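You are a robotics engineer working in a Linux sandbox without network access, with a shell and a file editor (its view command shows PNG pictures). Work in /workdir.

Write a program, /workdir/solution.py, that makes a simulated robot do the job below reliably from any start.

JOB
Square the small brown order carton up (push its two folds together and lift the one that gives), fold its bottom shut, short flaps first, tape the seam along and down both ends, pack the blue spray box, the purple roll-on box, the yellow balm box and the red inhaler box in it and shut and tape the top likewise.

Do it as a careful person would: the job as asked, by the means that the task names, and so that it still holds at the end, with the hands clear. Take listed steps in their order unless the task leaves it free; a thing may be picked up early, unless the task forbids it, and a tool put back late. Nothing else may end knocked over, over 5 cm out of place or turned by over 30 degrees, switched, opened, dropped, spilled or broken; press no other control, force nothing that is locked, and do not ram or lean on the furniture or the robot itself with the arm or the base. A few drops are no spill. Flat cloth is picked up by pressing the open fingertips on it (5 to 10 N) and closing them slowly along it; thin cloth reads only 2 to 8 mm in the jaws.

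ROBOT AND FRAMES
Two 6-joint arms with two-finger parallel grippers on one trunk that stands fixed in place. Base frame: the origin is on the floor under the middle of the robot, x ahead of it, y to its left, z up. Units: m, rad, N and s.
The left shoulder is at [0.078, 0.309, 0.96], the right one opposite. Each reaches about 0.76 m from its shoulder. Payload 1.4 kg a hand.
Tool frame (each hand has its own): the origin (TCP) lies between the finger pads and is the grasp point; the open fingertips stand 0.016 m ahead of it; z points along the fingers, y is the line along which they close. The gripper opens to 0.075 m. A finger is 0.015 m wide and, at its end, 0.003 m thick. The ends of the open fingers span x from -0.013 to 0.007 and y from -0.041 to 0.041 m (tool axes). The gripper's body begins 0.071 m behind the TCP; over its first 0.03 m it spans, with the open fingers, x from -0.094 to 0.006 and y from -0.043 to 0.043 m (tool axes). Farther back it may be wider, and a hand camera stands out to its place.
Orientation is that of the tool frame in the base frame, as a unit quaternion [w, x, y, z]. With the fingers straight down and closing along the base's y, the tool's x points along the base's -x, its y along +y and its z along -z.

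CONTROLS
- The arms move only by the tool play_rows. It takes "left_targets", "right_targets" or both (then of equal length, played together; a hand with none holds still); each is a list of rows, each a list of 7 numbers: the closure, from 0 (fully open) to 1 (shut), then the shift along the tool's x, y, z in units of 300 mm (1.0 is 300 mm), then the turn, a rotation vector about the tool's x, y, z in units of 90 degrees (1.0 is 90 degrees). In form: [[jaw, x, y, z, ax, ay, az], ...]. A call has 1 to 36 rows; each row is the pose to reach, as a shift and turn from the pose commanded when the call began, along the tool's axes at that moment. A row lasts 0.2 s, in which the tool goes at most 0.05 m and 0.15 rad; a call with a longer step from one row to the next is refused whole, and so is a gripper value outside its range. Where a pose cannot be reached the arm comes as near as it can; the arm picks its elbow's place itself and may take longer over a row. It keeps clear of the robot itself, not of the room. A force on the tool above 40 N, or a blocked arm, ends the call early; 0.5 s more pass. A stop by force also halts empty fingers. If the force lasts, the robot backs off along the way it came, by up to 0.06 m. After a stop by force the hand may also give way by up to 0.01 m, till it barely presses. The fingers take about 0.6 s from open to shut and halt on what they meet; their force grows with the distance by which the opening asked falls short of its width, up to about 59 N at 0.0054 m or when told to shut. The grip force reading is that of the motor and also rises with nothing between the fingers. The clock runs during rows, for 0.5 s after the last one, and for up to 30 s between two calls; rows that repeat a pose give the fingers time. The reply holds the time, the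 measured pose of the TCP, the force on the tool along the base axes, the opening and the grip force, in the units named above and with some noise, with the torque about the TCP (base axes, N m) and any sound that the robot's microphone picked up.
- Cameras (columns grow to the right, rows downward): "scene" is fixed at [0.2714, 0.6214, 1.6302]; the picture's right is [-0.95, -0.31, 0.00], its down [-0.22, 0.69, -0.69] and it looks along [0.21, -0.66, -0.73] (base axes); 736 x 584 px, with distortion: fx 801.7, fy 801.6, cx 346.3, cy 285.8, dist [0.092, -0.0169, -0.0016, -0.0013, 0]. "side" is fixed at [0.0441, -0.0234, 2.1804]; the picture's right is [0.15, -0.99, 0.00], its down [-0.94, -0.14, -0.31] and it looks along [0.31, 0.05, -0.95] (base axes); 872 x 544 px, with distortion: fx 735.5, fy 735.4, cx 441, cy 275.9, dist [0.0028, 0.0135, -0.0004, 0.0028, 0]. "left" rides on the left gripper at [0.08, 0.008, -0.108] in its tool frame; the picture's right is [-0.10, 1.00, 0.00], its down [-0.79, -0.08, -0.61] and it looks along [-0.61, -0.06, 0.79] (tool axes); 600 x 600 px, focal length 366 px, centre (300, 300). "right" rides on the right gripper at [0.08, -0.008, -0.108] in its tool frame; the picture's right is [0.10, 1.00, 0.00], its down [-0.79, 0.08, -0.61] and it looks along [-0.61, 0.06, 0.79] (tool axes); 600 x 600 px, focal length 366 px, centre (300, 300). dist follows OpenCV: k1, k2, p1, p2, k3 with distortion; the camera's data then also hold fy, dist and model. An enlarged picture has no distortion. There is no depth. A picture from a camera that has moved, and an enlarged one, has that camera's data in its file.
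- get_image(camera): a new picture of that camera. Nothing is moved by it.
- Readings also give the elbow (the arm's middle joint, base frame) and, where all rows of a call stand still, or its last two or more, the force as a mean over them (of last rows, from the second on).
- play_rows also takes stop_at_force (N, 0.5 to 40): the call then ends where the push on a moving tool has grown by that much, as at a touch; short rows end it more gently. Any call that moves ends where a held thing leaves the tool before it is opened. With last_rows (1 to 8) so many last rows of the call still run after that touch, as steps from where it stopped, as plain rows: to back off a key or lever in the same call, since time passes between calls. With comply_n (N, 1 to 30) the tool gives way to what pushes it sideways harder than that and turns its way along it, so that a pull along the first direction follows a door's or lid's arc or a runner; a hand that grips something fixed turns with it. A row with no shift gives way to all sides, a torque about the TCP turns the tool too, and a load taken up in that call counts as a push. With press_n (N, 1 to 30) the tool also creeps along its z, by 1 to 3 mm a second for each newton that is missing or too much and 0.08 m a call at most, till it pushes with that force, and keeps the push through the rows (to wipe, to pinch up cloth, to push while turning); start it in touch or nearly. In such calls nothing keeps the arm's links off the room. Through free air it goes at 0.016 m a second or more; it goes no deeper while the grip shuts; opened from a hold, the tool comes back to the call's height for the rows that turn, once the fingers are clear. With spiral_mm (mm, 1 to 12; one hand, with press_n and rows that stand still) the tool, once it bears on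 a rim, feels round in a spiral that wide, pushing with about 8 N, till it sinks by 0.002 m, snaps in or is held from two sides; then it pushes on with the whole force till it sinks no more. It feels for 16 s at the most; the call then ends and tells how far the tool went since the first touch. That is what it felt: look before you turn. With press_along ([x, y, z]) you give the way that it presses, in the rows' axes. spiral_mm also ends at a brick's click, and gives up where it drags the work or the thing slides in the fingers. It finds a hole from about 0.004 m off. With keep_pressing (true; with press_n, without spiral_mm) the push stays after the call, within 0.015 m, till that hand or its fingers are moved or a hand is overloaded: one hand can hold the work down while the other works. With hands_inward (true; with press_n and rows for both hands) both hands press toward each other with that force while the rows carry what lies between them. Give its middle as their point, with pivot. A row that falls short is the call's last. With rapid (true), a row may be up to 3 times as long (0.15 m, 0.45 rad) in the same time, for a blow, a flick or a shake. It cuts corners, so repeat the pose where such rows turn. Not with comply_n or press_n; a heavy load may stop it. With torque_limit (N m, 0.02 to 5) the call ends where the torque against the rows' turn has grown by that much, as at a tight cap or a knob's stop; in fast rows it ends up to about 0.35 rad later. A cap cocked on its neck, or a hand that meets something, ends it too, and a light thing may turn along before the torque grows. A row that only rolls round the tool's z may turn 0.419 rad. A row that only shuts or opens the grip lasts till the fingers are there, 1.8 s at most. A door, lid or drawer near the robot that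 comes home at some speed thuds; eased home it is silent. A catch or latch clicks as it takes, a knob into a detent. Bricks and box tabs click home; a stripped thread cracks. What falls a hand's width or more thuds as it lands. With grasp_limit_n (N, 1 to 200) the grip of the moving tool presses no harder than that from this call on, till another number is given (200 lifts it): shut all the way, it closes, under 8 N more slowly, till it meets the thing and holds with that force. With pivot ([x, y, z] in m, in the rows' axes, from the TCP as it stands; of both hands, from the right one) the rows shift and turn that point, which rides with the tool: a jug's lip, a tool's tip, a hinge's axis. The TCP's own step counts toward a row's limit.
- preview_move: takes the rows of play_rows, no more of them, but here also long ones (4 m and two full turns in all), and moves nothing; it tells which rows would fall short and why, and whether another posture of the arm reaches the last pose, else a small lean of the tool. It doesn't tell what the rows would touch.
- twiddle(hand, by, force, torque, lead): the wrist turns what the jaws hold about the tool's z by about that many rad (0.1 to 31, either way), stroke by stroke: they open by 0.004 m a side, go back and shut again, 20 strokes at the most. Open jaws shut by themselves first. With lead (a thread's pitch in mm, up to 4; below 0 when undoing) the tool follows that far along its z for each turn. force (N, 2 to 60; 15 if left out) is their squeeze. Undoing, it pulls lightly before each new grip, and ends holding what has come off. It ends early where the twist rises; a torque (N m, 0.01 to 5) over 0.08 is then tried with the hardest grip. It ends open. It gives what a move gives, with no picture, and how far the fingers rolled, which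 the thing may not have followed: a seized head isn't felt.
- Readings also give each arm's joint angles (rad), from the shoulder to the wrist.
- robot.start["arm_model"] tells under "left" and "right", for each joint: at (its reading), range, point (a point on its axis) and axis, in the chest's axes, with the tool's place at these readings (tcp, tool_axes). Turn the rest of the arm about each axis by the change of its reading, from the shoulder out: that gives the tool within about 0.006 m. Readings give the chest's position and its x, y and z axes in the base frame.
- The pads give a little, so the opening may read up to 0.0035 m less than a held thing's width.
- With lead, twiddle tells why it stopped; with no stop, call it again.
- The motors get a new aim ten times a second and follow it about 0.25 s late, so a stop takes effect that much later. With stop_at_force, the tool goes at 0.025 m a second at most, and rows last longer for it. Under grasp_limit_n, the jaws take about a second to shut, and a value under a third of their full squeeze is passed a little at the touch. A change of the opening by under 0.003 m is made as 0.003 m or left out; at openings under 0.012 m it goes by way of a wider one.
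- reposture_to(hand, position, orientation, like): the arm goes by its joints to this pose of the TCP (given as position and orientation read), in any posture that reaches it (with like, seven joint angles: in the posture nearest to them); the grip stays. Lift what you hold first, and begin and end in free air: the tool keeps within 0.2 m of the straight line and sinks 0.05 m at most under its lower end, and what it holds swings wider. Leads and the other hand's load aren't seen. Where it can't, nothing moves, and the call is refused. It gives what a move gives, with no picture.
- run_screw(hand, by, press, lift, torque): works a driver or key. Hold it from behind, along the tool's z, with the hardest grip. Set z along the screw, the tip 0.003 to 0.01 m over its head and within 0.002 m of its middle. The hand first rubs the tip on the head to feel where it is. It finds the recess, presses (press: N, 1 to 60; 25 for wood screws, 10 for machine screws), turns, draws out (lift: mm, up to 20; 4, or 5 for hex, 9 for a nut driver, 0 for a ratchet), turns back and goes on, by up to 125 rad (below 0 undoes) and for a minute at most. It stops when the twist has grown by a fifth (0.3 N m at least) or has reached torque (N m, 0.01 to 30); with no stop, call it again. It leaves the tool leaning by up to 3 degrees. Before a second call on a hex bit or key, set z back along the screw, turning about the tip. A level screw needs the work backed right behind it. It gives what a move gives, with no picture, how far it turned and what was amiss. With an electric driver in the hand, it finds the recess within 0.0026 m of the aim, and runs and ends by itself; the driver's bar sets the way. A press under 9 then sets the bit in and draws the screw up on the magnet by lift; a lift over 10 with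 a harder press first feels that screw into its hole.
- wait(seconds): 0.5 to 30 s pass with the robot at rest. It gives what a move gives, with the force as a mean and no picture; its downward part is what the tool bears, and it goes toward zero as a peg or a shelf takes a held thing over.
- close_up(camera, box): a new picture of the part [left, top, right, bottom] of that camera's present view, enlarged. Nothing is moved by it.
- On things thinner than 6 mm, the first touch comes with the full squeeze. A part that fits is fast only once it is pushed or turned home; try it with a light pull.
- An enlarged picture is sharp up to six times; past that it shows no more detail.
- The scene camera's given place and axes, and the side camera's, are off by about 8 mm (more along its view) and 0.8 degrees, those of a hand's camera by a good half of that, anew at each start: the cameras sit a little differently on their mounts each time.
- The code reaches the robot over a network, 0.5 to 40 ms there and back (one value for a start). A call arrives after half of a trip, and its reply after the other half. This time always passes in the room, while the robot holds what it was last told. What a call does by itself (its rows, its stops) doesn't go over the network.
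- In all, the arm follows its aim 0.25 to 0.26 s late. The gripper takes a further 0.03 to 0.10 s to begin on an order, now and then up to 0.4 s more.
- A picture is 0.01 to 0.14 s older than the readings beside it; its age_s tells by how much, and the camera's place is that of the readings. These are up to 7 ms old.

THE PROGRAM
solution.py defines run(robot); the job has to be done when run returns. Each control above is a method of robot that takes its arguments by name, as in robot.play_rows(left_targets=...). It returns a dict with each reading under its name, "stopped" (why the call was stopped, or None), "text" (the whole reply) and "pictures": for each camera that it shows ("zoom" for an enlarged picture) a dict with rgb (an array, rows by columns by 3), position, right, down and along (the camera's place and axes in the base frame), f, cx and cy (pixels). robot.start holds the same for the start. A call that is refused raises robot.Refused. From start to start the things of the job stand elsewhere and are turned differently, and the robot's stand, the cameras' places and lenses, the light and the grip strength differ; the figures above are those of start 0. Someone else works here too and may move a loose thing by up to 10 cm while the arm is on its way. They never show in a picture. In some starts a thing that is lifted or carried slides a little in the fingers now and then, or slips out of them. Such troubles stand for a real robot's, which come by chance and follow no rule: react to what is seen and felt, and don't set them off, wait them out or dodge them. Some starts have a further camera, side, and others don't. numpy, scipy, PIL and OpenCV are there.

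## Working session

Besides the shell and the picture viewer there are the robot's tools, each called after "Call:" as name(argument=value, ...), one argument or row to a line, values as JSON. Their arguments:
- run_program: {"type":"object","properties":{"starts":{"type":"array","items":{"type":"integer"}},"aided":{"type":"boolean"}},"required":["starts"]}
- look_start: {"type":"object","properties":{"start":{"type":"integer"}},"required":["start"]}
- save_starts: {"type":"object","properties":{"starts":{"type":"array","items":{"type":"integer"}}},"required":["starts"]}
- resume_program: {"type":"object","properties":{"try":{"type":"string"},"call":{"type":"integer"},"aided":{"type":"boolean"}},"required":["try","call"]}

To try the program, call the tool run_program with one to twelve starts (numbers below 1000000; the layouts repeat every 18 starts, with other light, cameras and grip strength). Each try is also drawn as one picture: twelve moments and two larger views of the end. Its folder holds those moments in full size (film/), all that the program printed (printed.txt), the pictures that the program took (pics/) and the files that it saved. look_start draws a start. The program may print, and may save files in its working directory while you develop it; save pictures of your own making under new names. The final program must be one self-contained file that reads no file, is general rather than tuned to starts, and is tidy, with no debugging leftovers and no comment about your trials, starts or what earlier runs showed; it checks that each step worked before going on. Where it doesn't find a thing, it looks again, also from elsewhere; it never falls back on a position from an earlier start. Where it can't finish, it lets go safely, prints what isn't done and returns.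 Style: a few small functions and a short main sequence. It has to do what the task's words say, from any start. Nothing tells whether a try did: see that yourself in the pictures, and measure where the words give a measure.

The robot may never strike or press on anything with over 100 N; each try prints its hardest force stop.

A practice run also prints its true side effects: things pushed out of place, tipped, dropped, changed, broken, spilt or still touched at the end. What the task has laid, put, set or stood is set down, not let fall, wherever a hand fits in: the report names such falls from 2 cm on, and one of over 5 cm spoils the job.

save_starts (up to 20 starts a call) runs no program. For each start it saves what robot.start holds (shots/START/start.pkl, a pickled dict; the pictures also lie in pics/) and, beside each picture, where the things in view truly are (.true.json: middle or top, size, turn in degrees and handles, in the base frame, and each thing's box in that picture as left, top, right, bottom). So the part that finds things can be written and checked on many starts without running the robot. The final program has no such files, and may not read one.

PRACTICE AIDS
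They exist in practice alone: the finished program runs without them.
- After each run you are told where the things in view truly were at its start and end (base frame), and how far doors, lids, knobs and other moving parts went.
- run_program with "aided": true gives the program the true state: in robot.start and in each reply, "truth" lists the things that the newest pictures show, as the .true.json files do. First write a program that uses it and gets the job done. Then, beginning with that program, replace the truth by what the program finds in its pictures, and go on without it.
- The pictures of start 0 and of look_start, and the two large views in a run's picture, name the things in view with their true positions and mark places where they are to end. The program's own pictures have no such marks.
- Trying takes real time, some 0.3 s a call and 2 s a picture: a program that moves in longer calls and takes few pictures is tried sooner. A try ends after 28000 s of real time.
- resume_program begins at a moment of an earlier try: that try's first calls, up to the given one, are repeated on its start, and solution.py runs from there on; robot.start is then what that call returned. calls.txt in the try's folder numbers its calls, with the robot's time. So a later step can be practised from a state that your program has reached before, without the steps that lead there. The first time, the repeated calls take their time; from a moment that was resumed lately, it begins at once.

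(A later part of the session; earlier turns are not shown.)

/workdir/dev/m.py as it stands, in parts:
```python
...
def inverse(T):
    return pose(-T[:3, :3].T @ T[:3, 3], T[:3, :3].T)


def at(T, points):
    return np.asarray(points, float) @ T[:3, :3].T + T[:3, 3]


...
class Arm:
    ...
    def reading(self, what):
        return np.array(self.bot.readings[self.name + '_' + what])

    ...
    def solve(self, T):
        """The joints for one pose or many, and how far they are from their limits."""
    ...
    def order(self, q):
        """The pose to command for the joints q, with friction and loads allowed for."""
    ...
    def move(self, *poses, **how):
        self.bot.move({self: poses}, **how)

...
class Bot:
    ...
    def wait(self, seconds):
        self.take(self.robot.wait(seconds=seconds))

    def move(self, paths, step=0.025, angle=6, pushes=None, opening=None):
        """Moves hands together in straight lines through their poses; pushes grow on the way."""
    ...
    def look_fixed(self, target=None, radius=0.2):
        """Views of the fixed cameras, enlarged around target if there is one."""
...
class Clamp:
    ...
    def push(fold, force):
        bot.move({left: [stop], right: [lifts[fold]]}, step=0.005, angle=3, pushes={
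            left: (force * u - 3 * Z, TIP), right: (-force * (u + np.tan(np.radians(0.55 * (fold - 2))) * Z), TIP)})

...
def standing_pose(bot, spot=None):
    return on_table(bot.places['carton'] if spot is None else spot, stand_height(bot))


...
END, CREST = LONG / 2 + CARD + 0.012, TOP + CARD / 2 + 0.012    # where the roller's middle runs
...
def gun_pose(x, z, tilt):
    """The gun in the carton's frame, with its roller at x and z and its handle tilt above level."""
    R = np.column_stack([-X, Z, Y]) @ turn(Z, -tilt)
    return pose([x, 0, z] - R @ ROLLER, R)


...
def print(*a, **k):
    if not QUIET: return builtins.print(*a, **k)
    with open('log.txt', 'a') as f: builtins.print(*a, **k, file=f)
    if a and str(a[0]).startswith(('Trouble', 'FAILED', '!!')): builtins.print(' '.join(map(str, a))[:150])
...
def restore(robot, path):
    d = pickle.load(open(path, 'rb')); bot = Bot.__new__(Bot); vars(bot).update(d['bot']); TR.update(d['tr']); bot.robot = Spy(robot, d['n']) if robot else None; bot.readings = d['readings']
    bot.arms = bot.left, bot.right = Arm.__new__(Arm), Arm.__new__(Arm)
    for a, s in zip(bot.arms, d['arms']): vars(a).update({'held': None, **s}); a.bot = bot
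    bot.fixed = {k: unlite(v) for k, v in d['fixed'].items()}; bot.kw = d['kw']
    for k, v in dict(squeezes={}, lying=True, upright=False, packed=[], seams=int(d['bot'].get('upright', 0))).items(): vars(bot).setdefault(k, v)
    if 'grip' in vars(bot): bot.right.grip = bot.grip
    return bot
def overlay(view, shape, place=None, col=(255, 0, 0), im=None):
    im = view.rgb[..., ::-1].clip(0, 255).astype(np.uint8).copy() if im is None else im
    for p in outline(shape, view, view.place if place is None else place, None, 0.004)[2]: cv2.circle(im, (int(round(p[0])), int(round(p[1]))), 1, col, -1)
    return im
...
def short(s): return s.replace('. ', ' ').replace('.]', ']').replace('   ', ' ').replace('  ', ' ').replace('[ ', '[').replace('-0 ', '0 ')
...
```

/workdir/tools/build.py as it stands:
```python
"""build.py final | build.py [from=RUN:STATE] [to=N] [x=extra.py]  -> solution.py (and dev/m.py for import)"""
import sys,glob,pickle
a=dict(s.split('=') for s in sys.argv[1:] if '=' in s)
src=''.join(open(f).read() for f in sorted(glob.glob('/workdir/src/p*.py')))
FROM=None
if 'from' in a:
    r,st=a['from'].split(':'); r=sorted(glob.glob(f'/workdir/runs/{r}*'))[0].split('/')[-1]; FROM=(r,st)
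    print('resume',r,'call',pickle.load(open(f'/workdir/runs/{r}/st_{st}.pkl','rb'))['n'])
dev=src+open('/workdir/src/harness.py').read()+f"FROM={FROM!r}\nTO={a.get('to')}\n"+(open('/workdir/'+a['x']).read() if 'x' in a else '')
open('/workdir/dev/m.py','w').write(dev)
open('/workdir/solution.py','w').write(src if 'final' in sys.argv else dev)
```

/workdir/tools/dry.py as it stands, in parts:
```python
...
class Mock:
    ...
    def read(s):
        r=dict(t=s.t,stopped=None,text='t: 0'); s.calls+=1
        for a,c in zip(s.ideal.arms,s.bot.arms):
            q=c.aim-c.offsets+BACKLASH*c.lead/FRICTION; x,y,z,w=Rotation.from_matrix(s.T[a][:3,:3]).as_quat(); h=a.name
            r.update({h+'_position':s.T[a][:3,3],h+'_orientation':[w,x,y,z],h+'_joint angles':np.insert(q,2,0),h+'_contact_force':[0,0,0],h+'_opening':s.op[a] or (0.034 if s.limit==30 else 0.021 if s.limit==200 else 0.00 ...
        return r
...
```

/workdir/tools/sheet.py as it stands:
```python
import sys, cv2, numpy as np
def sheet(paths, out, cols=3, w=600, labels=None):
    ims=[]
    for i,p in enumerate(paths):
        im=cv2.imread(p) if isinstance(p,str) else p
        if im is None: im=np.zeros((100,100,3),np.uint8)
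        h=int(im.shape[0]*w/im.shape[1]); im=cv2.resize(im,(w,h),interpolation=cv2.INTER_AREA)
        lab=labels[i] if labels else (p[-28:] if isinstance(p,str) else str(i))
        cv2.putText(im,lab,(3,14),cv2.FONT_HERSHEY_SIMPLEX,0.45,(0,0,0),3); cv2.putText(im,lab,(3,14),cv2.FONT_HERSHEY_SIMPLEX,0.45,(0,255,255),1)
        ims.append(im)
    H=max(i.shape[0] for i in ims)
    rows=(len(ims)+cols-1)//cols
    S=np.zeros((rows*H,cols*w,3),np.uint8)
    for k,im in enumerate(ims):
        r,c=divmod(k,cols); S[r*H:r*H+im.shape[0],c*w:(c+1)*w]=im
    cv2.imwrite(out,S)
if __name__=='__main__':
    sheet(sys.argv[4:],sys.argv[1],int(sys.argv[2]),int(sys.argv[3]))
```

Call:
resume_program(
  try="120_start7",
  call=554,
  aided=true,
)

```text
start 7: the program ran to its end; ended at 824 s after 3 calls; force stops 0; side effects: order carton back bottom is still touched; order carton front bottom is still touched; order gun is still touched; picture: runs/123_start7/film.png
truly, at the start (base frame, m): small brown order carton middle [0.409, -0.214, 0.742], turned -117.0 degrees; blue spray box middle [0.337, 0.266, 0.757], turned -126.0 degrees; small brown order carton inside top [0.367, -0.193, 0.818], turned -117.0 degrees; purple roll-on box middle [0.43, 0.162, 0.757], turned -11.0 degrees; yellow balm box middle [0.491, 0.012, 0.757], turned -78.0 degrees; red inhaler box middle [0.409, 0.048, 0.781], turned -91.0 degrees; small brown order carton left bottom flap middle [0.342, -0.152, 0.748], turned to 0.0 degrees (shut 90.0, open 0.0); small brown order carton left wall middle [0.42, -0.192, 0.748], turned to 2.0 degrees (shut 90.0, open 0.0); small brown order carton front bottom flap middle [0.327, -0.172, 0.742], turned to 0.0 degrees (shut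 90.0, open 0.0); small brown order carton back wall middle [0.34, -0.347, 0.751], turned to 178.0 degrees (shut 90.0, open 0.0); small brown order carton back bottom flap middle [0.259, -0.305, 0.751], turned to 0.0 degrees (shut 90.0, open 0.0); small brown order carton left top flap middle [0.498, -0.232, 0.748], turned to 0.0 degrees (shut 90.0, open 0.0); small brown order carton front top flap middle [0.49, -0.256, 0.742], turned to 0.0 degrees (shut 90.0, open 0.0); small brown order carton back top flap middle [0.421, -0.389, 0.751], turned to 0.0 degrees (shut 90.0, open 0.0); brown gift tray middle [0.5, 0.45, 0.755], turned -90.0 degrees; red tape gun middle [0.449, -0.571, 0.769], turned 10.0 degrees
truly, at the end (base frame, m): 
truly, parts that move: small brown order carton left bottom flap turns from 90 (shut) to 0 (open) degrees: 0 at the start, 0 to 0 on the way, 0 at the end; small brown order carton left wall turns from 90 (shut) to 0 (open) degrees: 2 at the start, 2 to 2 on the way, 2 at the end; small brown order carton front bottom flap turns from 90 (shut) to 0 (open) degrees: 0 at the start, 0 to 0 on the way, 0 at the end; small brown order carton back wall turns from 90 (shut) to 0 (open) degrees: 178 at the start, 178 to 178 on the way, 178 at the end; small brown order carton back bottom flap turns from 90 (shut) to 0 (open) degrees: 0 at the start, 0 to 0 on the way, 0 at the end; small brown order carton left top flap turns from 90 (shut) to 0 (open) degrees: 0 at the start, 0 to 0 on the way, 0 at the end; small brown order carton front top flap turns from 90 (shut) to 0 (open) degrees: 0 at the start, 0 to 0 on the way, 0 at the end; small brown order carton back top flap turns from 90 (shut) to 0 (open) degrees: 0 at the start, 0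 to 0 on the way, 0 at the end
left [77. 12. 55.] [ 1.188  2.691 10.2  ] [0.984 0.473 0.    1.489 0.583 1.852 0.36 ]
right [-101.    1.   72.] [ 0.69  5.14 -4.7 ] [-0.091 -0.157  0.     2.11  -0.382  0.766 -0.122]
```

Call:
resume_program(
  try="120_start7",
  call=558,
  aided=true,
)

```text
start 7: the program ran to its end; ended at 828 s after 3 calls; force stops 0; side effects: order carton back bottom is still touched; order carton front bottom is still touched; order gun is still touched; picture: runs/124_start7/film.png
truly, at the start (base frame, m): small brown order carton middle [0.409, -0.214, 0.742], turned -117.0 degrees; blue spray box middle [0.337, 0.266, 0.757], turned -126.0 degrees; small brown order carton inside top [0.367, -0.193, 0.818], turned -117.0 degrees; purple roll-on box middle [0.43, 0.162, 0.757], turned -11.0 degrees; yellow balm box middle [0.491, 0.012, 0.757], turned -78.0 degrees; red inhaler box middle [0.409, 0.048, 0.781], turned -91.0 degrees; small brown order carton left bottom flap middle [0.342, -0.152, 0.748], turned to 0.0 degrees (shut 90.0, open 0.0); small brown order carton left wall middle [0.42, -0.192, 0.748], turned to 2.0 degrees (shut 90.0, open 0.0); small brown order carton front bottom flap middle [0.327, -0.172, 0.742], turned to 0.0 degrees (shut 90.0, open 0.0); small brown order carton back wall middle [0.34, -0.347, 0.751], turned to 178.0 degrees (shut 90.0, open 0.0); small brown order carton back bottom flap middle [0.259, -0.305, 0.751], turned to 0.0 degrees (shut 90.0, open 0.0); small brown order carton left top flap middle [0.498, -0.232, 0.748], turned to 0.0 degrees (shut 90.0, open 0.0); small brown order carton front top flap middle [0.49, -0.256, 0.742], turned to 0.0 degrees (shut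 90.0, open 0.0); small brown order carton back top flap middle [0.421, -0.389, 0.751], turned to 0.0 degrees (shut 90.0, open 0.0); brown gift tray middle [0.5, 0.45, 0.755], turned -90.0 degrees; red tape gun middle [0.449, -0.571, 0.769], turned 10.0 degrees
truly, at the end (base frame, m): 
truly, parts that move: small brown order carton left bottom flap turns from 90 (shut) to 0 (open) degrees: 0 at the start, 0 to 0 on the way, 0 at the end; small brown order carton left wall turns from 90 (shut) to 0 (open) degrees: 2 at the start, 2 to 2 on the way, 2 at the end; small brown order carton front bottom flap turns from 90 (shut) to 0 (open) degrees: 0 at the start, 0 to 0 on the way, 0 at the end; small brown order carton back wall turns from 90 (shut) to 0 (open) degrees: 178 at the start, 178 to 178 on the way, 178 at the end; small brown order carton back bottom flap turns from 90 (shut) to 0 (open) degrees: 0 at the start, 0 to 0 on the way, 0 at the end; small brown order carton left top flap turns from 90 (shut) to 0 (open) degrees: 0 at the start, 0 to 0 on the way, 0 at the end; small brown order carton front top flap turns from 90 (shut) to 0 (open) degrees: 0 at the start, 0 to 0 on the way, 0 at the end; small brown order carton back top flap turns from 90 (shut) to 0 (open) degrees: 0 at the start, 0 to 0 on the way, 0 at the end
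left [78.  9. 55.] [0.    2.408 8.5  ] [0.983 0.475 0.    1.489 0.585 1.864 0.358]
right [-84.  -2.  64.] [ 2.151 -0.44  12.3  ] [-0.077 -0.159  0.     2.147 -0.424  0.747 -0.087]
```

```bash
cd /workdir && python3 tools/sheet.py v/a.png 3 520 runs/123_start7/my_{scene,side,left}.jpg runs/124_start7/my_{scene,side,left}.jpg
```

```text
(no output)
```

View /workdir/v/a.png

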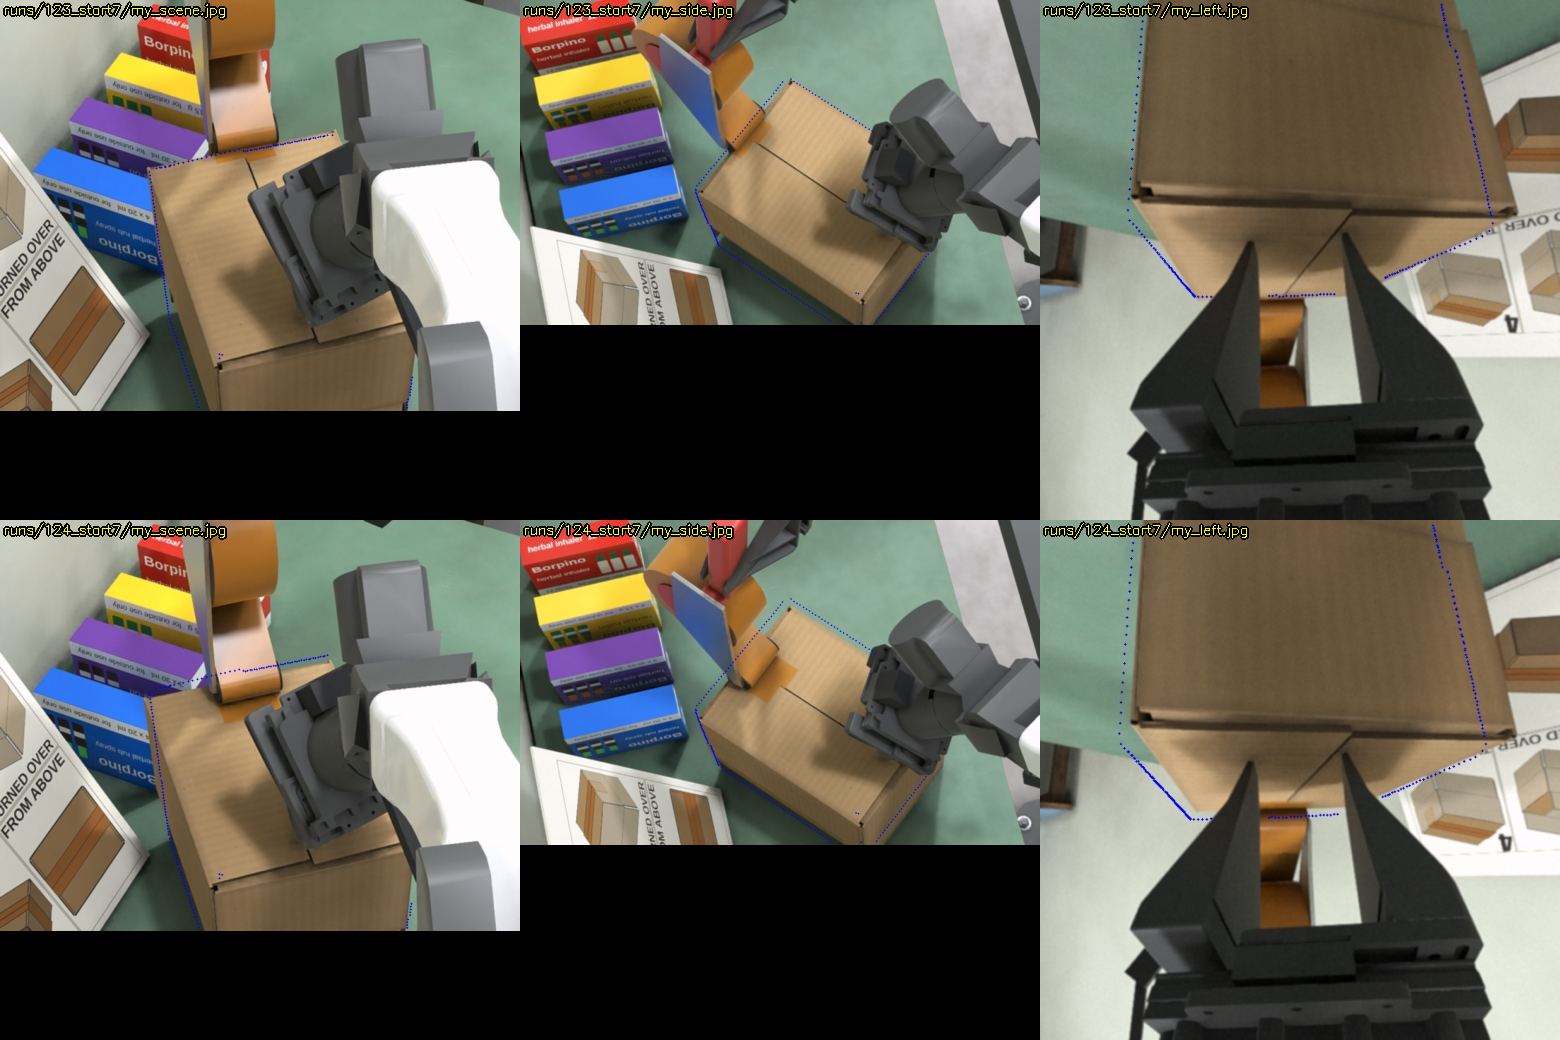

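Call:
resume_program(
  try="120_start7",
  call=562,
  aided=true,
)

```text
start 7: the program ran to its end; ended at 832 s after 3 calls; force stops 0; side effects: order carton front bottom is still touched; order gun is still touched; picture: runs/125_start7/film.png
truly, at the start (base frame, m): small brown order carton middle [0.409, -0.214, 0.742], turned -117.0 degrees; blue spray box middle [0.337, 0.266, 0.757], turned -126.0 degrees; small brown order carton inside top [0.367, -0.193, 0.818], turned -117.0 degrees; purple roll-on box middle [0.43, 0.162, 0.757], turned -11.0 degrees; yellow balm box middle [0.491, 0.012, 0.757], turned -78.0 degrees; red inhaler box middle [0.409, 0.048, 0.781], turned -91.0 degrees; small brown order carton left bottom flap middle [0.342, -0.152, 0.748], turned to 0.0 degrees (shut 90.0, open 0.0); small brown order carton left wall middle [0.42, -0.192, 0.748], turned to 2.0 degrees (shut 90.0, open 0.0); small brown order carton front bottom flap middle [0.327, -0.172, 0.742], turned to 0.0 degrees (shut 90.0, open 0.0); small brown order carton back wall middle [0.34, -0.347, 0.751], turned to 178.0 degrees (shut 90.0, open 0.0); small brown order carton back bottom flap middle [0.259, -0.305, 0.751], turned to 0.0 degrees (shut 90.0, open 0.0); small brown order carton left top flap middle [0.498, -0.232, 0.748], turned to 0.0 degrees (shut 90.0, open 0.0); small brown order carton front top flap middle [0.49, -0.256, 0.742], turned to 0.0 degrees (shut 90.0, open 0.0); small brown order carton back top flap middle [0.421, -0.389, 0.751], turned to 0.0 degrees (shut 90.0, open 0.0); brown gift tray middle [0.5, 0.45, 0.755], turned -90.0 degrees; red tape gun middle [0.449, -0.571, 0.769], turned 10.0 degrees
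truly, at the end (base frame, m): 
truly, parts that move: small brown order carton left bottom flap turns from 90 (shut) to 0 (open) degrees: 0 at the start, 0 to 0 on the way, 0 at the end; small brown order carton left wall turns from 90 (shut) to 0 (open) degrees: 2 at the start, 2 to 2 on the way, 2 at the end; small brown order carton front bottom flap turns from 90 (shut) to 0 (open) degrees: 0 at the start, 0 to 0 on the way, 0 at the end; small brown order carton back wall turns from 90 (shut) to 0 (open) degrees: 178 at the start, 178 to 178 on the way, 178 at the end; small brown order carton back bottom flap turns from 90 (shut) to 0 (open) degrees: 0 at the start, 0 to 0 on the way, 0 at the end; small brown order carton left top flap turns from 90 (shut) to 0 (open) degrees: 0 at the start, 0 to 0 on the way, 0 at the end; small brown order carton front top flap turns from 90 (shut) to 0 (open) degrees: 0 at the start, 0 to 0 on the way, 0 at the end; small brown order carton back top flap turns from 90 (shut) to 0 (open) degrees: 0 at the start, 0 to 0 on the way, 0 at the end
left [92.  5. 57.] [ 5.008  1.569 13.9  ] [0.981 0.457 0.    1.487 0.651 1.869 0.356]
right [-82.  16.   9.] [-7.407  3.107 -2.3  ] [-0.003 -0.227  0.     2.389 -0.548  0.911 -0.199]
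```

```bash
cd /workdir && python3 tools/sheet.py v/a.png 3 520 runs/125_start7/my_{scene,side,left}.jpg
```

```text
(no output)
```

View /workdir/v/a.png

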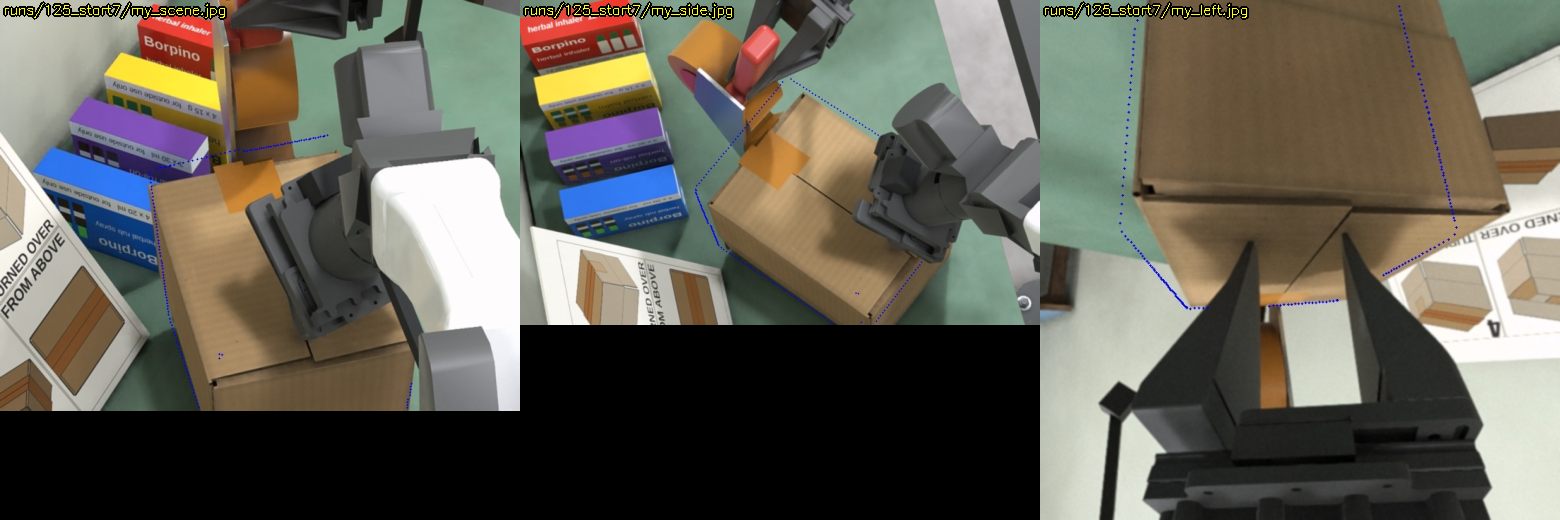

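Call:
resume_program(
  try="120_start7",
  call=559,
  aided=true,
)

```text
start 7: the program ran to its end; ended at 830 s after 3 calls; force stops 0; side effects: order carton front bottom is still touched; order gun is still touched; picture: runs/126_start7/film.png
truly, at the start (base frame, m): small brown order carton middle [0.409, -0.214, 0.742], turned -117.0 degrees; blue spray box middle [0.337, 0.266, 0.757], turned -126.0 degrees; small brown order carton inside top [0.367, -0.193, 0.818], turned -117.0 degrees; purple roll-on box middle [0.43, 0.162, 0.757], turned -11.0 degrees; yellow balm box middle [0.491, 0.012, 0.757], turned -78.0 degrees; red inhaler box middle [0.409, 0.048, 0.781], turned -91.0 degrees; small brown order carton left bottom flap middle [0.342, -0.152, 0.748], turned to 0.0 degrees (shut 90.0, open 0.0); small brown order carton left wall middle [0.42, -0.192, 0.748], turned to 2.0 degrees (shut 90.0, open 0.0); small brown order carton front bottom flap middle [0.327, -0.172, 0.742], turned to 0.0 degrees (shut 90.0, open 0.0); small brown order carton back wall middle [0.34, -0.347, 0.751], turned to 178.0 degrees (shut 90.0, open 0.0); small brown order carton back bottom flap middle [0.259, -0.305, 0.751], turned to 0.0 degrees (shut 90.0, open 0.0); small brown order carton left top flap middle [0.498, -0.232, 0.748], turned to 0.0 degrees (shut 90.0, open 0.0); small brown order carton front top flap middle [0.49, -0.256, 0.742], turned to 0.0 degrees (shut 90.0, open 0.0); small brown order carton back top flap middle [0.421, -0.389, 0.751], turned to 0.0 degrees (shut 90.0, open 0.0); brown gift tray middle [0.5, 0.45, 0.755], turned -90.0 degrees; red tape gun middle [0.449, -0.571, 0.769], turned 10.0 degrees
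truly, at the end (base frame, m): 
truly, parts that move: small brown order carton left bottom flap turns from 90 (shut) to 0 (open) degrees: 0 at the start, 0 to 0 on the way, 0 at the end; small brown order carton left wall turns from 90 (shut) to 0 (open) degrees: 2 at the start, 2 to 2 on the way, 2 at the end; small brown order carton front bottom flap turns from 90 (shut) to 0 (open) degrees: 0 at the start, 0 to 0 on the way, 0 at the end; small brown order carton back wall turns from 90 (shut) to 0 (open) degrees: 178 at the start, 178 to 178 on the way, 178 at the end; small brown order carton back bottom flap turns from 90 (shut) to 0 (open) degrees: 0 at the start, 0 to 0 on the way, 0 at the end; small brown order carton left top flap turns from 90 (shut) to 0 (open) degrees: 0 at the start, 0 to 0 on the way, 0 at the end; small brown order carton front top flap turns from 90 (shut) to 0 (open) degrees: 0 at the start, 0 to 0 on the way, 0 at the end; small brown order carton back top flap turns from 90 (shut) to 0 (open) degrees: 0 at the start, 0 to 0 on the way, 0 at the end
left [83.  8. 54.] [ 2.351  2.192 11.5  ] [0.983 0.471 0.    1.489 0.606 1.864 0.356]
right [-101.   48.    6.] [-11.328  -2.506  -2.6  ] [-0.024 -0.206  0.     2.265 -0.284  0.953 -0.305]
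```

Call:
resume_program(
  try="120_start7",
  call=560,
  aided=true,
)

```text
start 7: the program ran to its end; ended at 831 s after 3 calls; force stops 0; side effects: order carton front bottom is still touched; order gun is still touched; picture: runs/127_start7/film.png
truly, at the start (base frame, m): small brown order carton middle [0.409, -0.214, 0.742], turned -117.0 degrees; blue spray box middle [0.337, 0.266, 0.757], turned -126.0 degrees; small brown order carton inside top [0.367, -0.193, 0.818], turned -117.0 degrees; purple roll-on box middle [0.43, 0.162, 0.757], turned -11.0 degrees; yellow balm box middle [0.491, 0.012, 0.757], turned -78.0 degrees; red inhaler box middle [0.409, 0.048, 0.781], turned -91.0 degrees; small brown order carton left bottom flap middle [0.342, -0.152, 0.748], turned to 0.0 degrees (shut 90.0, open 0.0); small brown order carton left wall middle [0.42, -0.192, 0.748], turned to 2.0 degrees (shut 90.0, open 0.0); small brown order carton front bottom flap middle [0.327, -0.172, 0.742], turned to 0.0 degrees (shut 90.0, open 0.0); small brown order carton back wall middle [0.34, -0.347, 0.751], turned to 178.0 degrees (shut 90.0, open 0.0); small brown order carton back bottom flap middle [0.259, -0.305, 0.751], turned to 0.0 degrees (shut 90.0, open 0.0); small brown order carton left top flap middle [0.498, -0.232, 0.748], turned to 0.0 degrees (shut 90.0, open 0.0); small brown order carton front top flap middle [0.49, -0.256, 0.742], turned to 0.0 degrees (shut 90.0, open 0.0); small brown order carton back top flap middle [0.421, -0.389, 0.751], turned to 0.0 degrees (shut 90.0, open 0.0); brown gift tray middle [0.5, 0.45, 0.755], turned -90.0 degrees; red tape gun middle [0.449, -0.571, 0.769], turned 10.0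 degrees
truly, at the end (base frame, m): 
truly, parts that move: small brown order carton left bottom flap turns from 90 (shut) to 0 (open) degrees: 0 at the start, 0 to 0 on the way, 0 at the end; small brown order carton left wall turns from 90 (shut) to 0 (open) degrees: 2 at the start, 2 to 2 on the way, 2 at the end; small brown order carton front bottom flap turns from 90 (shut) to 0 (open) degrees: 0 at the start, 0 to 0 on the way, 0 at the end; small brown order carton back wall turns from 90 (shut) to 0 (open) degrees: 178 at the start, 178 to 178 on the way, 178 at the end; small brown order carton back bottom flap turns from 90 (shut) to 0 (open) degrees: 0 at the start, 0 to 0 on the way, 0 at the end; small brown order carton left top flap turns from 90 (shut) to 0 (open) degrees: 0 at the start, 0 to 0 on the way, 0 at the end; small brown order carton front top flap turns from 90 (shut) to 0 (open) degrees: 0 at the start, 0 to 0 on the way, 0 at the end; small brown order carton back top flap turns from 90 (shut) to 0 (open) degrees: 0 at the start, 0 to 0 on the way, 0 at the end
left [86.  8. 54.] [ 3.139  2.026 12.4  ] [0.983 0.468 0.    1.489 0.62  1.864 0.356]
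right [-94.  44.   1.] [-11.842  -0.978  -2.5  ] [-0.01  -0.241  0.     2.346 -0.377  0.951 -0.291]
```

```bash
cd /workdir && cat > x/see.py <<'EOF'
def run(robot):
    bot = restore(robot, '/workdir/runs/%s/st_%s.pkl' % FROM); bot.readings = robot.start; K = standing_pose(bot); a = bot.right
    def say(tag):
        print(tag, short(' '.join('%s%s F%s' % (x.name[0], (at(inverse(K) @ x.place, x.push[1]) * 1000).round(0), (x.reading('contact_force') @ K[:3, :3]).round(0)) for x in bot.arms)), a.reading('joint angles'))
    a.aim = a.solve(K @ gun_pose(-0.086, CREST, 82) @ a.grip)[0]; a.trim *= 0; a.lead *= 0; a.command = a.order(a.aim)
    say('start')
    for x in np.arange(-0.081, -0.045, 0.006):
        a.move(K @ gun_pose(x, CREST, 82) @ a.grip, step=0.005); say('%.0f' % (x * 1000))
        v = bot.look_fixed(at(K, [-0.07, 0, 0.08]), 0.12)[1]; cv2.imwrite('my_%d.jpg' % bot.robot.n, overlay(v, bot.obstacles['carton']))
EOF
python3 tools/build.py from=120_start7:c562 x=x/see.py
```

```text
resume 120_start7 call 562
```

Call:
resume_program(
  try="120_start7",
  call=558,
  aided=true,
)

```text
start 7: the program ran to its end; ended at 835 s after 21 calls; force stops 0; side effects: order carton front bottom is still touched; order gun is still touched; picture: runs/128_start7/film.png
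truly, at the start (base frame, m): small brown order carton middle [0.409, -0.214, 0.742], turned -117.0 degrees; blue spray box middle [0.337, 0.266, 0.757], turned -126.0 degrees; small brown order carton inside top [0.367, -0.193, 0.818], turned -117.0 degrees; purple roll-on box middle [0.43, 0.162, 0.757], turned -11.0 degrees; yellow balm box middle [0.491, 0.012, 0.757], turned -78.0 degrees; red inhaler box middle [0.409, 0.048, 0.781], turned -91.0 degrees; small brown order carton left bottom flap middle [0.342, -0.152, 0.748], turned to 0.0 degrees (shut 90.0, open 0.0); small brown order carton left wall middle [0.42, -0.192, 0.748], turned to 2.0 degrees (shut 90.0, open 0.0); small brown order carton front bottom flap middle [0.327, -0.172, 0.742], turned to 0.0 degrees (shut 90.0, open 0.0); small brown order carton back wall middle [0.34, -0.347, 0.751], turned to 178.0 degrees (shut 90.0, open 0.0); small brown order carton back bottom flap middle [0.259, -0.305, 0.751], turned to 0.0 degrees (shut 90.0, open 0.0); small brown order carton left top flap middle [0.498, -0.232, 0.748], turned to 0.0 degrees (shut 90.0, open 0.0); small brown order carton front top flap middle [0.49, -0.256, 0.742], turned to 0.0 degrees (shut 90.0, open 0.0); small brown order carton back top flap middle [0.421, -0.389, 0.751], turned to 0.0 degrees (shut 90.0, open 0.0); brown gift tray middle [0.5, 0.45, 0.755], turned -90.0 degrees; red tape gun middle [0.449, -0.571, 0.769], turned 10.0 degrees
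truly, at the end (base frame, m): 
truly, parts that move: small brown order carton left bottom flap turns from 90 (shut) to 0 (open) degrees: 0 at the start, 0 to 0 on the way, 0 at the end; small brown order carton left wall turns from 90 (shut) to 0 (open) degrees: 2 at the start, 2 to 2 on the way, 2 at the end; small brown order carton front bottom flap turns from 90 (shut) to 0 (open) degrees: 0 at the start, 0 to 0 on the way, 0 at the end; small brown order carton back wall turns from 90 (shut) to 0 (open) degrees: 178 at the start, 178 to 178 on the way, 178 at the end; small brown order carton back bottom flap turns from 90 (shut) to 0 (open) degrees: 0 at the start, 0 to 0 on the way, 0 at the end; small brown order carton left top flap turns from 90 (shut) to 0 (open) degrees: 0 at the start, 0 to 0 on the way, 0 at the end; small brown order carton front top flap turns from 90 (shut) to 0 (open) degrees: 0 at the start, 0 to 0 on the way, 0 at the end; small brown order carton back top flap turns from 90 (shut) to 0 (open) degrees: 0 at the start, 0 to 0 on the way, 0 at the end
start l[78 9 55] F[0 2 8] r[-83 -3 64] F[2 0 12] [-0.077 -0.159  0.     2.147 -0.424  0.747 -0.087]
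-81 l[78 8 54] F[2 2 12] r[-110 6 47] F[-3 -1 3] [-0.075 -0.166  0.     2.201 -0.442  0.813 -0.19 ]
-75 l[78 7 54] F[2 2 10] r[-108 45 -7] F[-8 -2 -2] [-0.086 -0.126  0.     2.246 -0.335  0.876 -0.26 ]
-69 l[79 7 54] F[0 1 12] r[-107 45 -8] F[-11 -3 -3] [-0.07  -0.131  0.     2.251 -0.33   0.904 -0.269]
-63 l[80 7 55] F[2 2 10] r[-105 47 -9] F[-12 -2 -3] [-0.058 -0.15   0.     2.269 -0.33   0.923 -0.279]
-57 l[80 7 55] F[2 2 12] r[-104 47 -9] F[-12 -3 -3] [-0.045 -0.161  0.     2.278 -0.328  0.939 -0.29 ]
-51 l[81 7 55] F[2 2 12] r[-103 48 -9] F[-11 -3 -1] [-0.03  -0.176  0.     2.293 -0.33   0.963 -0.298]
-45 l[81 7 55] F[2 3 11] r[-101 50 -9] F[-12 -2 -3] [-0.017 -0.192  0.     2.306 -0.326  0.983 -0.307]
```

```bash
cd /workdir && python3 - <<'EOF'
s=open('x/see.py').read()
i=s.index("    a.aim =")
s=s[:i]+'''    say('start')
    for _ in range(3): bot.wait(0.5); say('wait')
'''
open('x/see2.py','w').write(s)
EOF
python3 tools/build.py from=120_start7:c562 x=x/see2.py
```

```text
resume 120_start7 call 562
```

Call:
resume_program(
  try="120_start7",
  call=558,
  aided=true,
)

```text
start 7: the program ran to its end; ended at 831 s after 3 calls; force stops 0; side effects: order carton back bottom is still touched; order carton front bottom is still touched; order gun is still touched; picture: runs/129_start7/film.png
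truly, at the start (base frame, m): small brown order carton middle [0.409, -0.214, 0.742], turned -117.0 degrees; blue spray box middle [0.337, 0.266, 0.757], turned -126.0 degrees; small brown order carton inside top [0.367, -0.193, 0.818], turned -117.0 degrees; purple roll-on box middle [0.43, 0.162, 0.757], turned -11.0 degrees; yellow balm box middle [0.491, 0.012, 0.757], turned -78.0 degrees; red inhaler box middle [0.409, 0.048, 0.781], turned -91.0 degrees; small brown order carton left bottom flap middle [0.342, -0.152, 0.748], turned to 0.0 degrees (shut 90.0, open 0.0); small brown order carton left wall middle [0.42, -0.192, 0.748], turned to 2.0 degrees (shut 90.0, open 0.0); small brown order carton front bottom flap middle [0.327, -0.172, 0.742], turned to 0.0 degrees (shut 90.0, open 0.0); small brown order carton back wall middle [0.34, -0.347, 0.751], turned to 178.0 degrees (shut 90.0, open 0.0); small brown order carton back bottom flap middle [0.259, -0.305, 0.751], turned to 0.0 degrees (shut 90.0, open 0.0); small brown order carton left top flap middle [0.498, -0.232, 0.748], turned to 0.0 degrees (shut 90.0, open 0.0); small brown order carton front top flap middle [0.49, -0.256, 0.742], turned to 0.0 degrees (shut 90.0, open 0.0); small brown order carton back top flap middle [0.421, -0.389, 0.751], turned to 0.0 degrees (shut 90.0, open 0.0); brown gift tray middle [0.5, 0.45, 0.755], turned -90.0 degrees; red tape gun middle [0.449, -0.571, 0.769], turned 10.0 degrees
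truly, at the end (base frame, m): 
truly, parts that move: small brown order carton left bottom flap turns from 90 (shut) to 0 (open) degrees: 0 at the start, 0 to 0 on the way, 0 at the end; small brown order carton left wall turns from 90 (shut) to 0 (open) degrees: 2 at the start, 2 to 2 on the way, 2 at the end; small brown order carton front bottom flap turns from 90 (shut) to 0 (open) degrees: 0 at the start, 0 to 0 on the way, 0 at the end; small brown order carton back wall turns from 90 (shut) to 0 (open) degrees: 178 at the start, 178 to 178 on the way, 178 at the end; small brown order carton back bottom flap turns from 90 (shut) to 0 (open) degrees: 0 at the start, 0 to 0 on the way, 0 at the end; small brown order carton left top flap turns from 90 (shut) to 0 (open) degrees: 0 at the start, 0 to 0 on the way, 0 at the end; small brown order carton front top flap turns from 90 (shut) to 0 (open) degrees: 0 at the start, 0 to 0 on the way, 0 at the end; small brown order carton back top flap turns from 90 (shut) to 0 (open) degrees: 0 at the start, 0 to 0 on the way, 0 at the end
start l[78 9 55] F[0 2 8] r[-84 -2 64] F[2 0 12] [-0.077 -0.159  0.     2.147 -0.424  0.747 -0.087]
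wait l[78 9 55] F[1 2 9] r[-106 -1 62] F[0 -2 7] [-0.08  -0.154  0.     2.152 -0.433  0.77  -0.152]
wait l[78 9 54] F[1 2 10] r[-110 45 -7] F[-5 0 -3] [-0.108 -0.087  0.     2.203 -0.311  0.829 -0.251]
wait l[79 8 54] F[1 2 10] r[-110 45 -7] F[-5 -1 -4] [-0.108 -0.087  0.     2.203 -0.311  0.829 -0.251]
```

Call:
resume_program(
  try="120_start7",
  call=555,
  aided=true,
)

```text
start 7: the program ran to its end; ended at 828 s after 3 calls; force stops 0; side effects: order carton back bottom is still touched; order carton front bottom is still touched; order gun is still touched; picture: runs/130_start7/film.png
truly, at the start (base frame, m): small brown order carton middle [0.409, -0.214, 0.742], turned -117.0 degrees; blue spray box middle [0.337, 0.266, 0.757], turned -126.0 degrees; small brown order carton inside top [0.367, -0.193, 0.818], turned -117.0 degrees; purple roll-on box middle [0.43, 0.162, 0.757], turned -11.0 degrees; yellow balm box middle [0.491, 0.012, 0.757], turned -78.0 degrees; red inhaler box middle [0.409, 0.048, 0.781], turned -91.0 degrees; small brown order carton left bottom flap middle [0.342, -0.152, 0.748], turned to 0.0 degrees (shut 90.0, open 0.0); small brown order carton left wall middle [0.42, -0.192, 0.748], turned to 2.0 degrees (shut 90.0, open 0.0); small brown order carton front bottom flap middle [0.327, -0.172, 0.742], turned to 0.0 degrees (shut 90.0, open 0.0); small brown order carton back wall middle [0.34, -0.347, 0.751], turned to 178.0 degrees (shut 90.0, open 0.0); small brown order carton back bottom flap middle [0.259, -0.305, 0.751], turned to 0.0 degrees (shut 90.0, open 0.0); small brown order carton left top flap middle [0.498, -0.232, 0.748], turned to 0.0 degrees (shut 90.0, open 0.0); small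 brown order carton front top flap middle [0.49, -0.256, 0.742], turned to 0.0 degrees (shut 90.0, open 0.0); small brown order carton back top flap middle [0.421, -0.389, 0.751], turned to 0.0 degrees (shut 90.0, open 0.0); brown gift tray middle [0.5, 0.45, 0.755], turned -90.0 degrees; red tape gun middle [0.449, -0.571, 0.769], turned 10.0 degrees
truly, at the end (base frame, m): 
truly, parts that move: small brown order carton left bottom flap turns from 90 (shut) to 0 (open) degrees: 0 at the start, 0 to 0 on the way, 0 at the end; small brown order carton left wall turns from 90 (shut) to 0 (open) degrees: 2 at the start, 2 to 2 on the way, 2 at the end; small brown order carton front bottom flap turns from 90 (shut) to 0 (open) degrees: 0 at the start, 0 to 0 on the way, 0 at the end; small brown order carton back wall turns from 90 (shut) to 0 (open) degrees: 178 at the start, 178 to 178 on the way, 178 at the end; small brown order carton back bottom flap turns from 90 (shut) to 0 (open) degrees: 0 at the start, 0 to 0 on the way, 0 at the end; small brown order carton left top flap turns from 90 (shut) to 0 (open) degrees: 0 at the start, 0 to 0 on the way, 0 at the end; small brown order carton front top flap turns from 90 (shut) to 0 (open) degrees: 0 at the start, 0 to 0 on the way, 0 at the end; small brown order carton back top flap turns from 90 (shut) to 0 (open) degrees: 0 at the start, 0 to 0 on the way, 0 at the end
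start l[78 9 55] F[0 2 8] r[-54 2 64] F[-4 -2 11] [-0.07  -0.152  0.     2.119 -0.367  0.703 -0.021]
wait l[78 9 55] F[0 2 8] r[-54 2 64] F[-3 -2 11] [-0.07  -0.152  0.     2.121 -0.37   0.703 -0.019]
wait l[78 9 55] F[0 3 8] r[-54 1 64] F[-4 -2 9] [-0.07  -0.152  0.     2.121 -0.372  0.703 -0.019]
wait l[78 9 55] F[0 2 9] r[-54 1 64] F[-3 -3 10] [-0.07  -0.152  0.     2.121 -0.372  0.703 -0.019]
```

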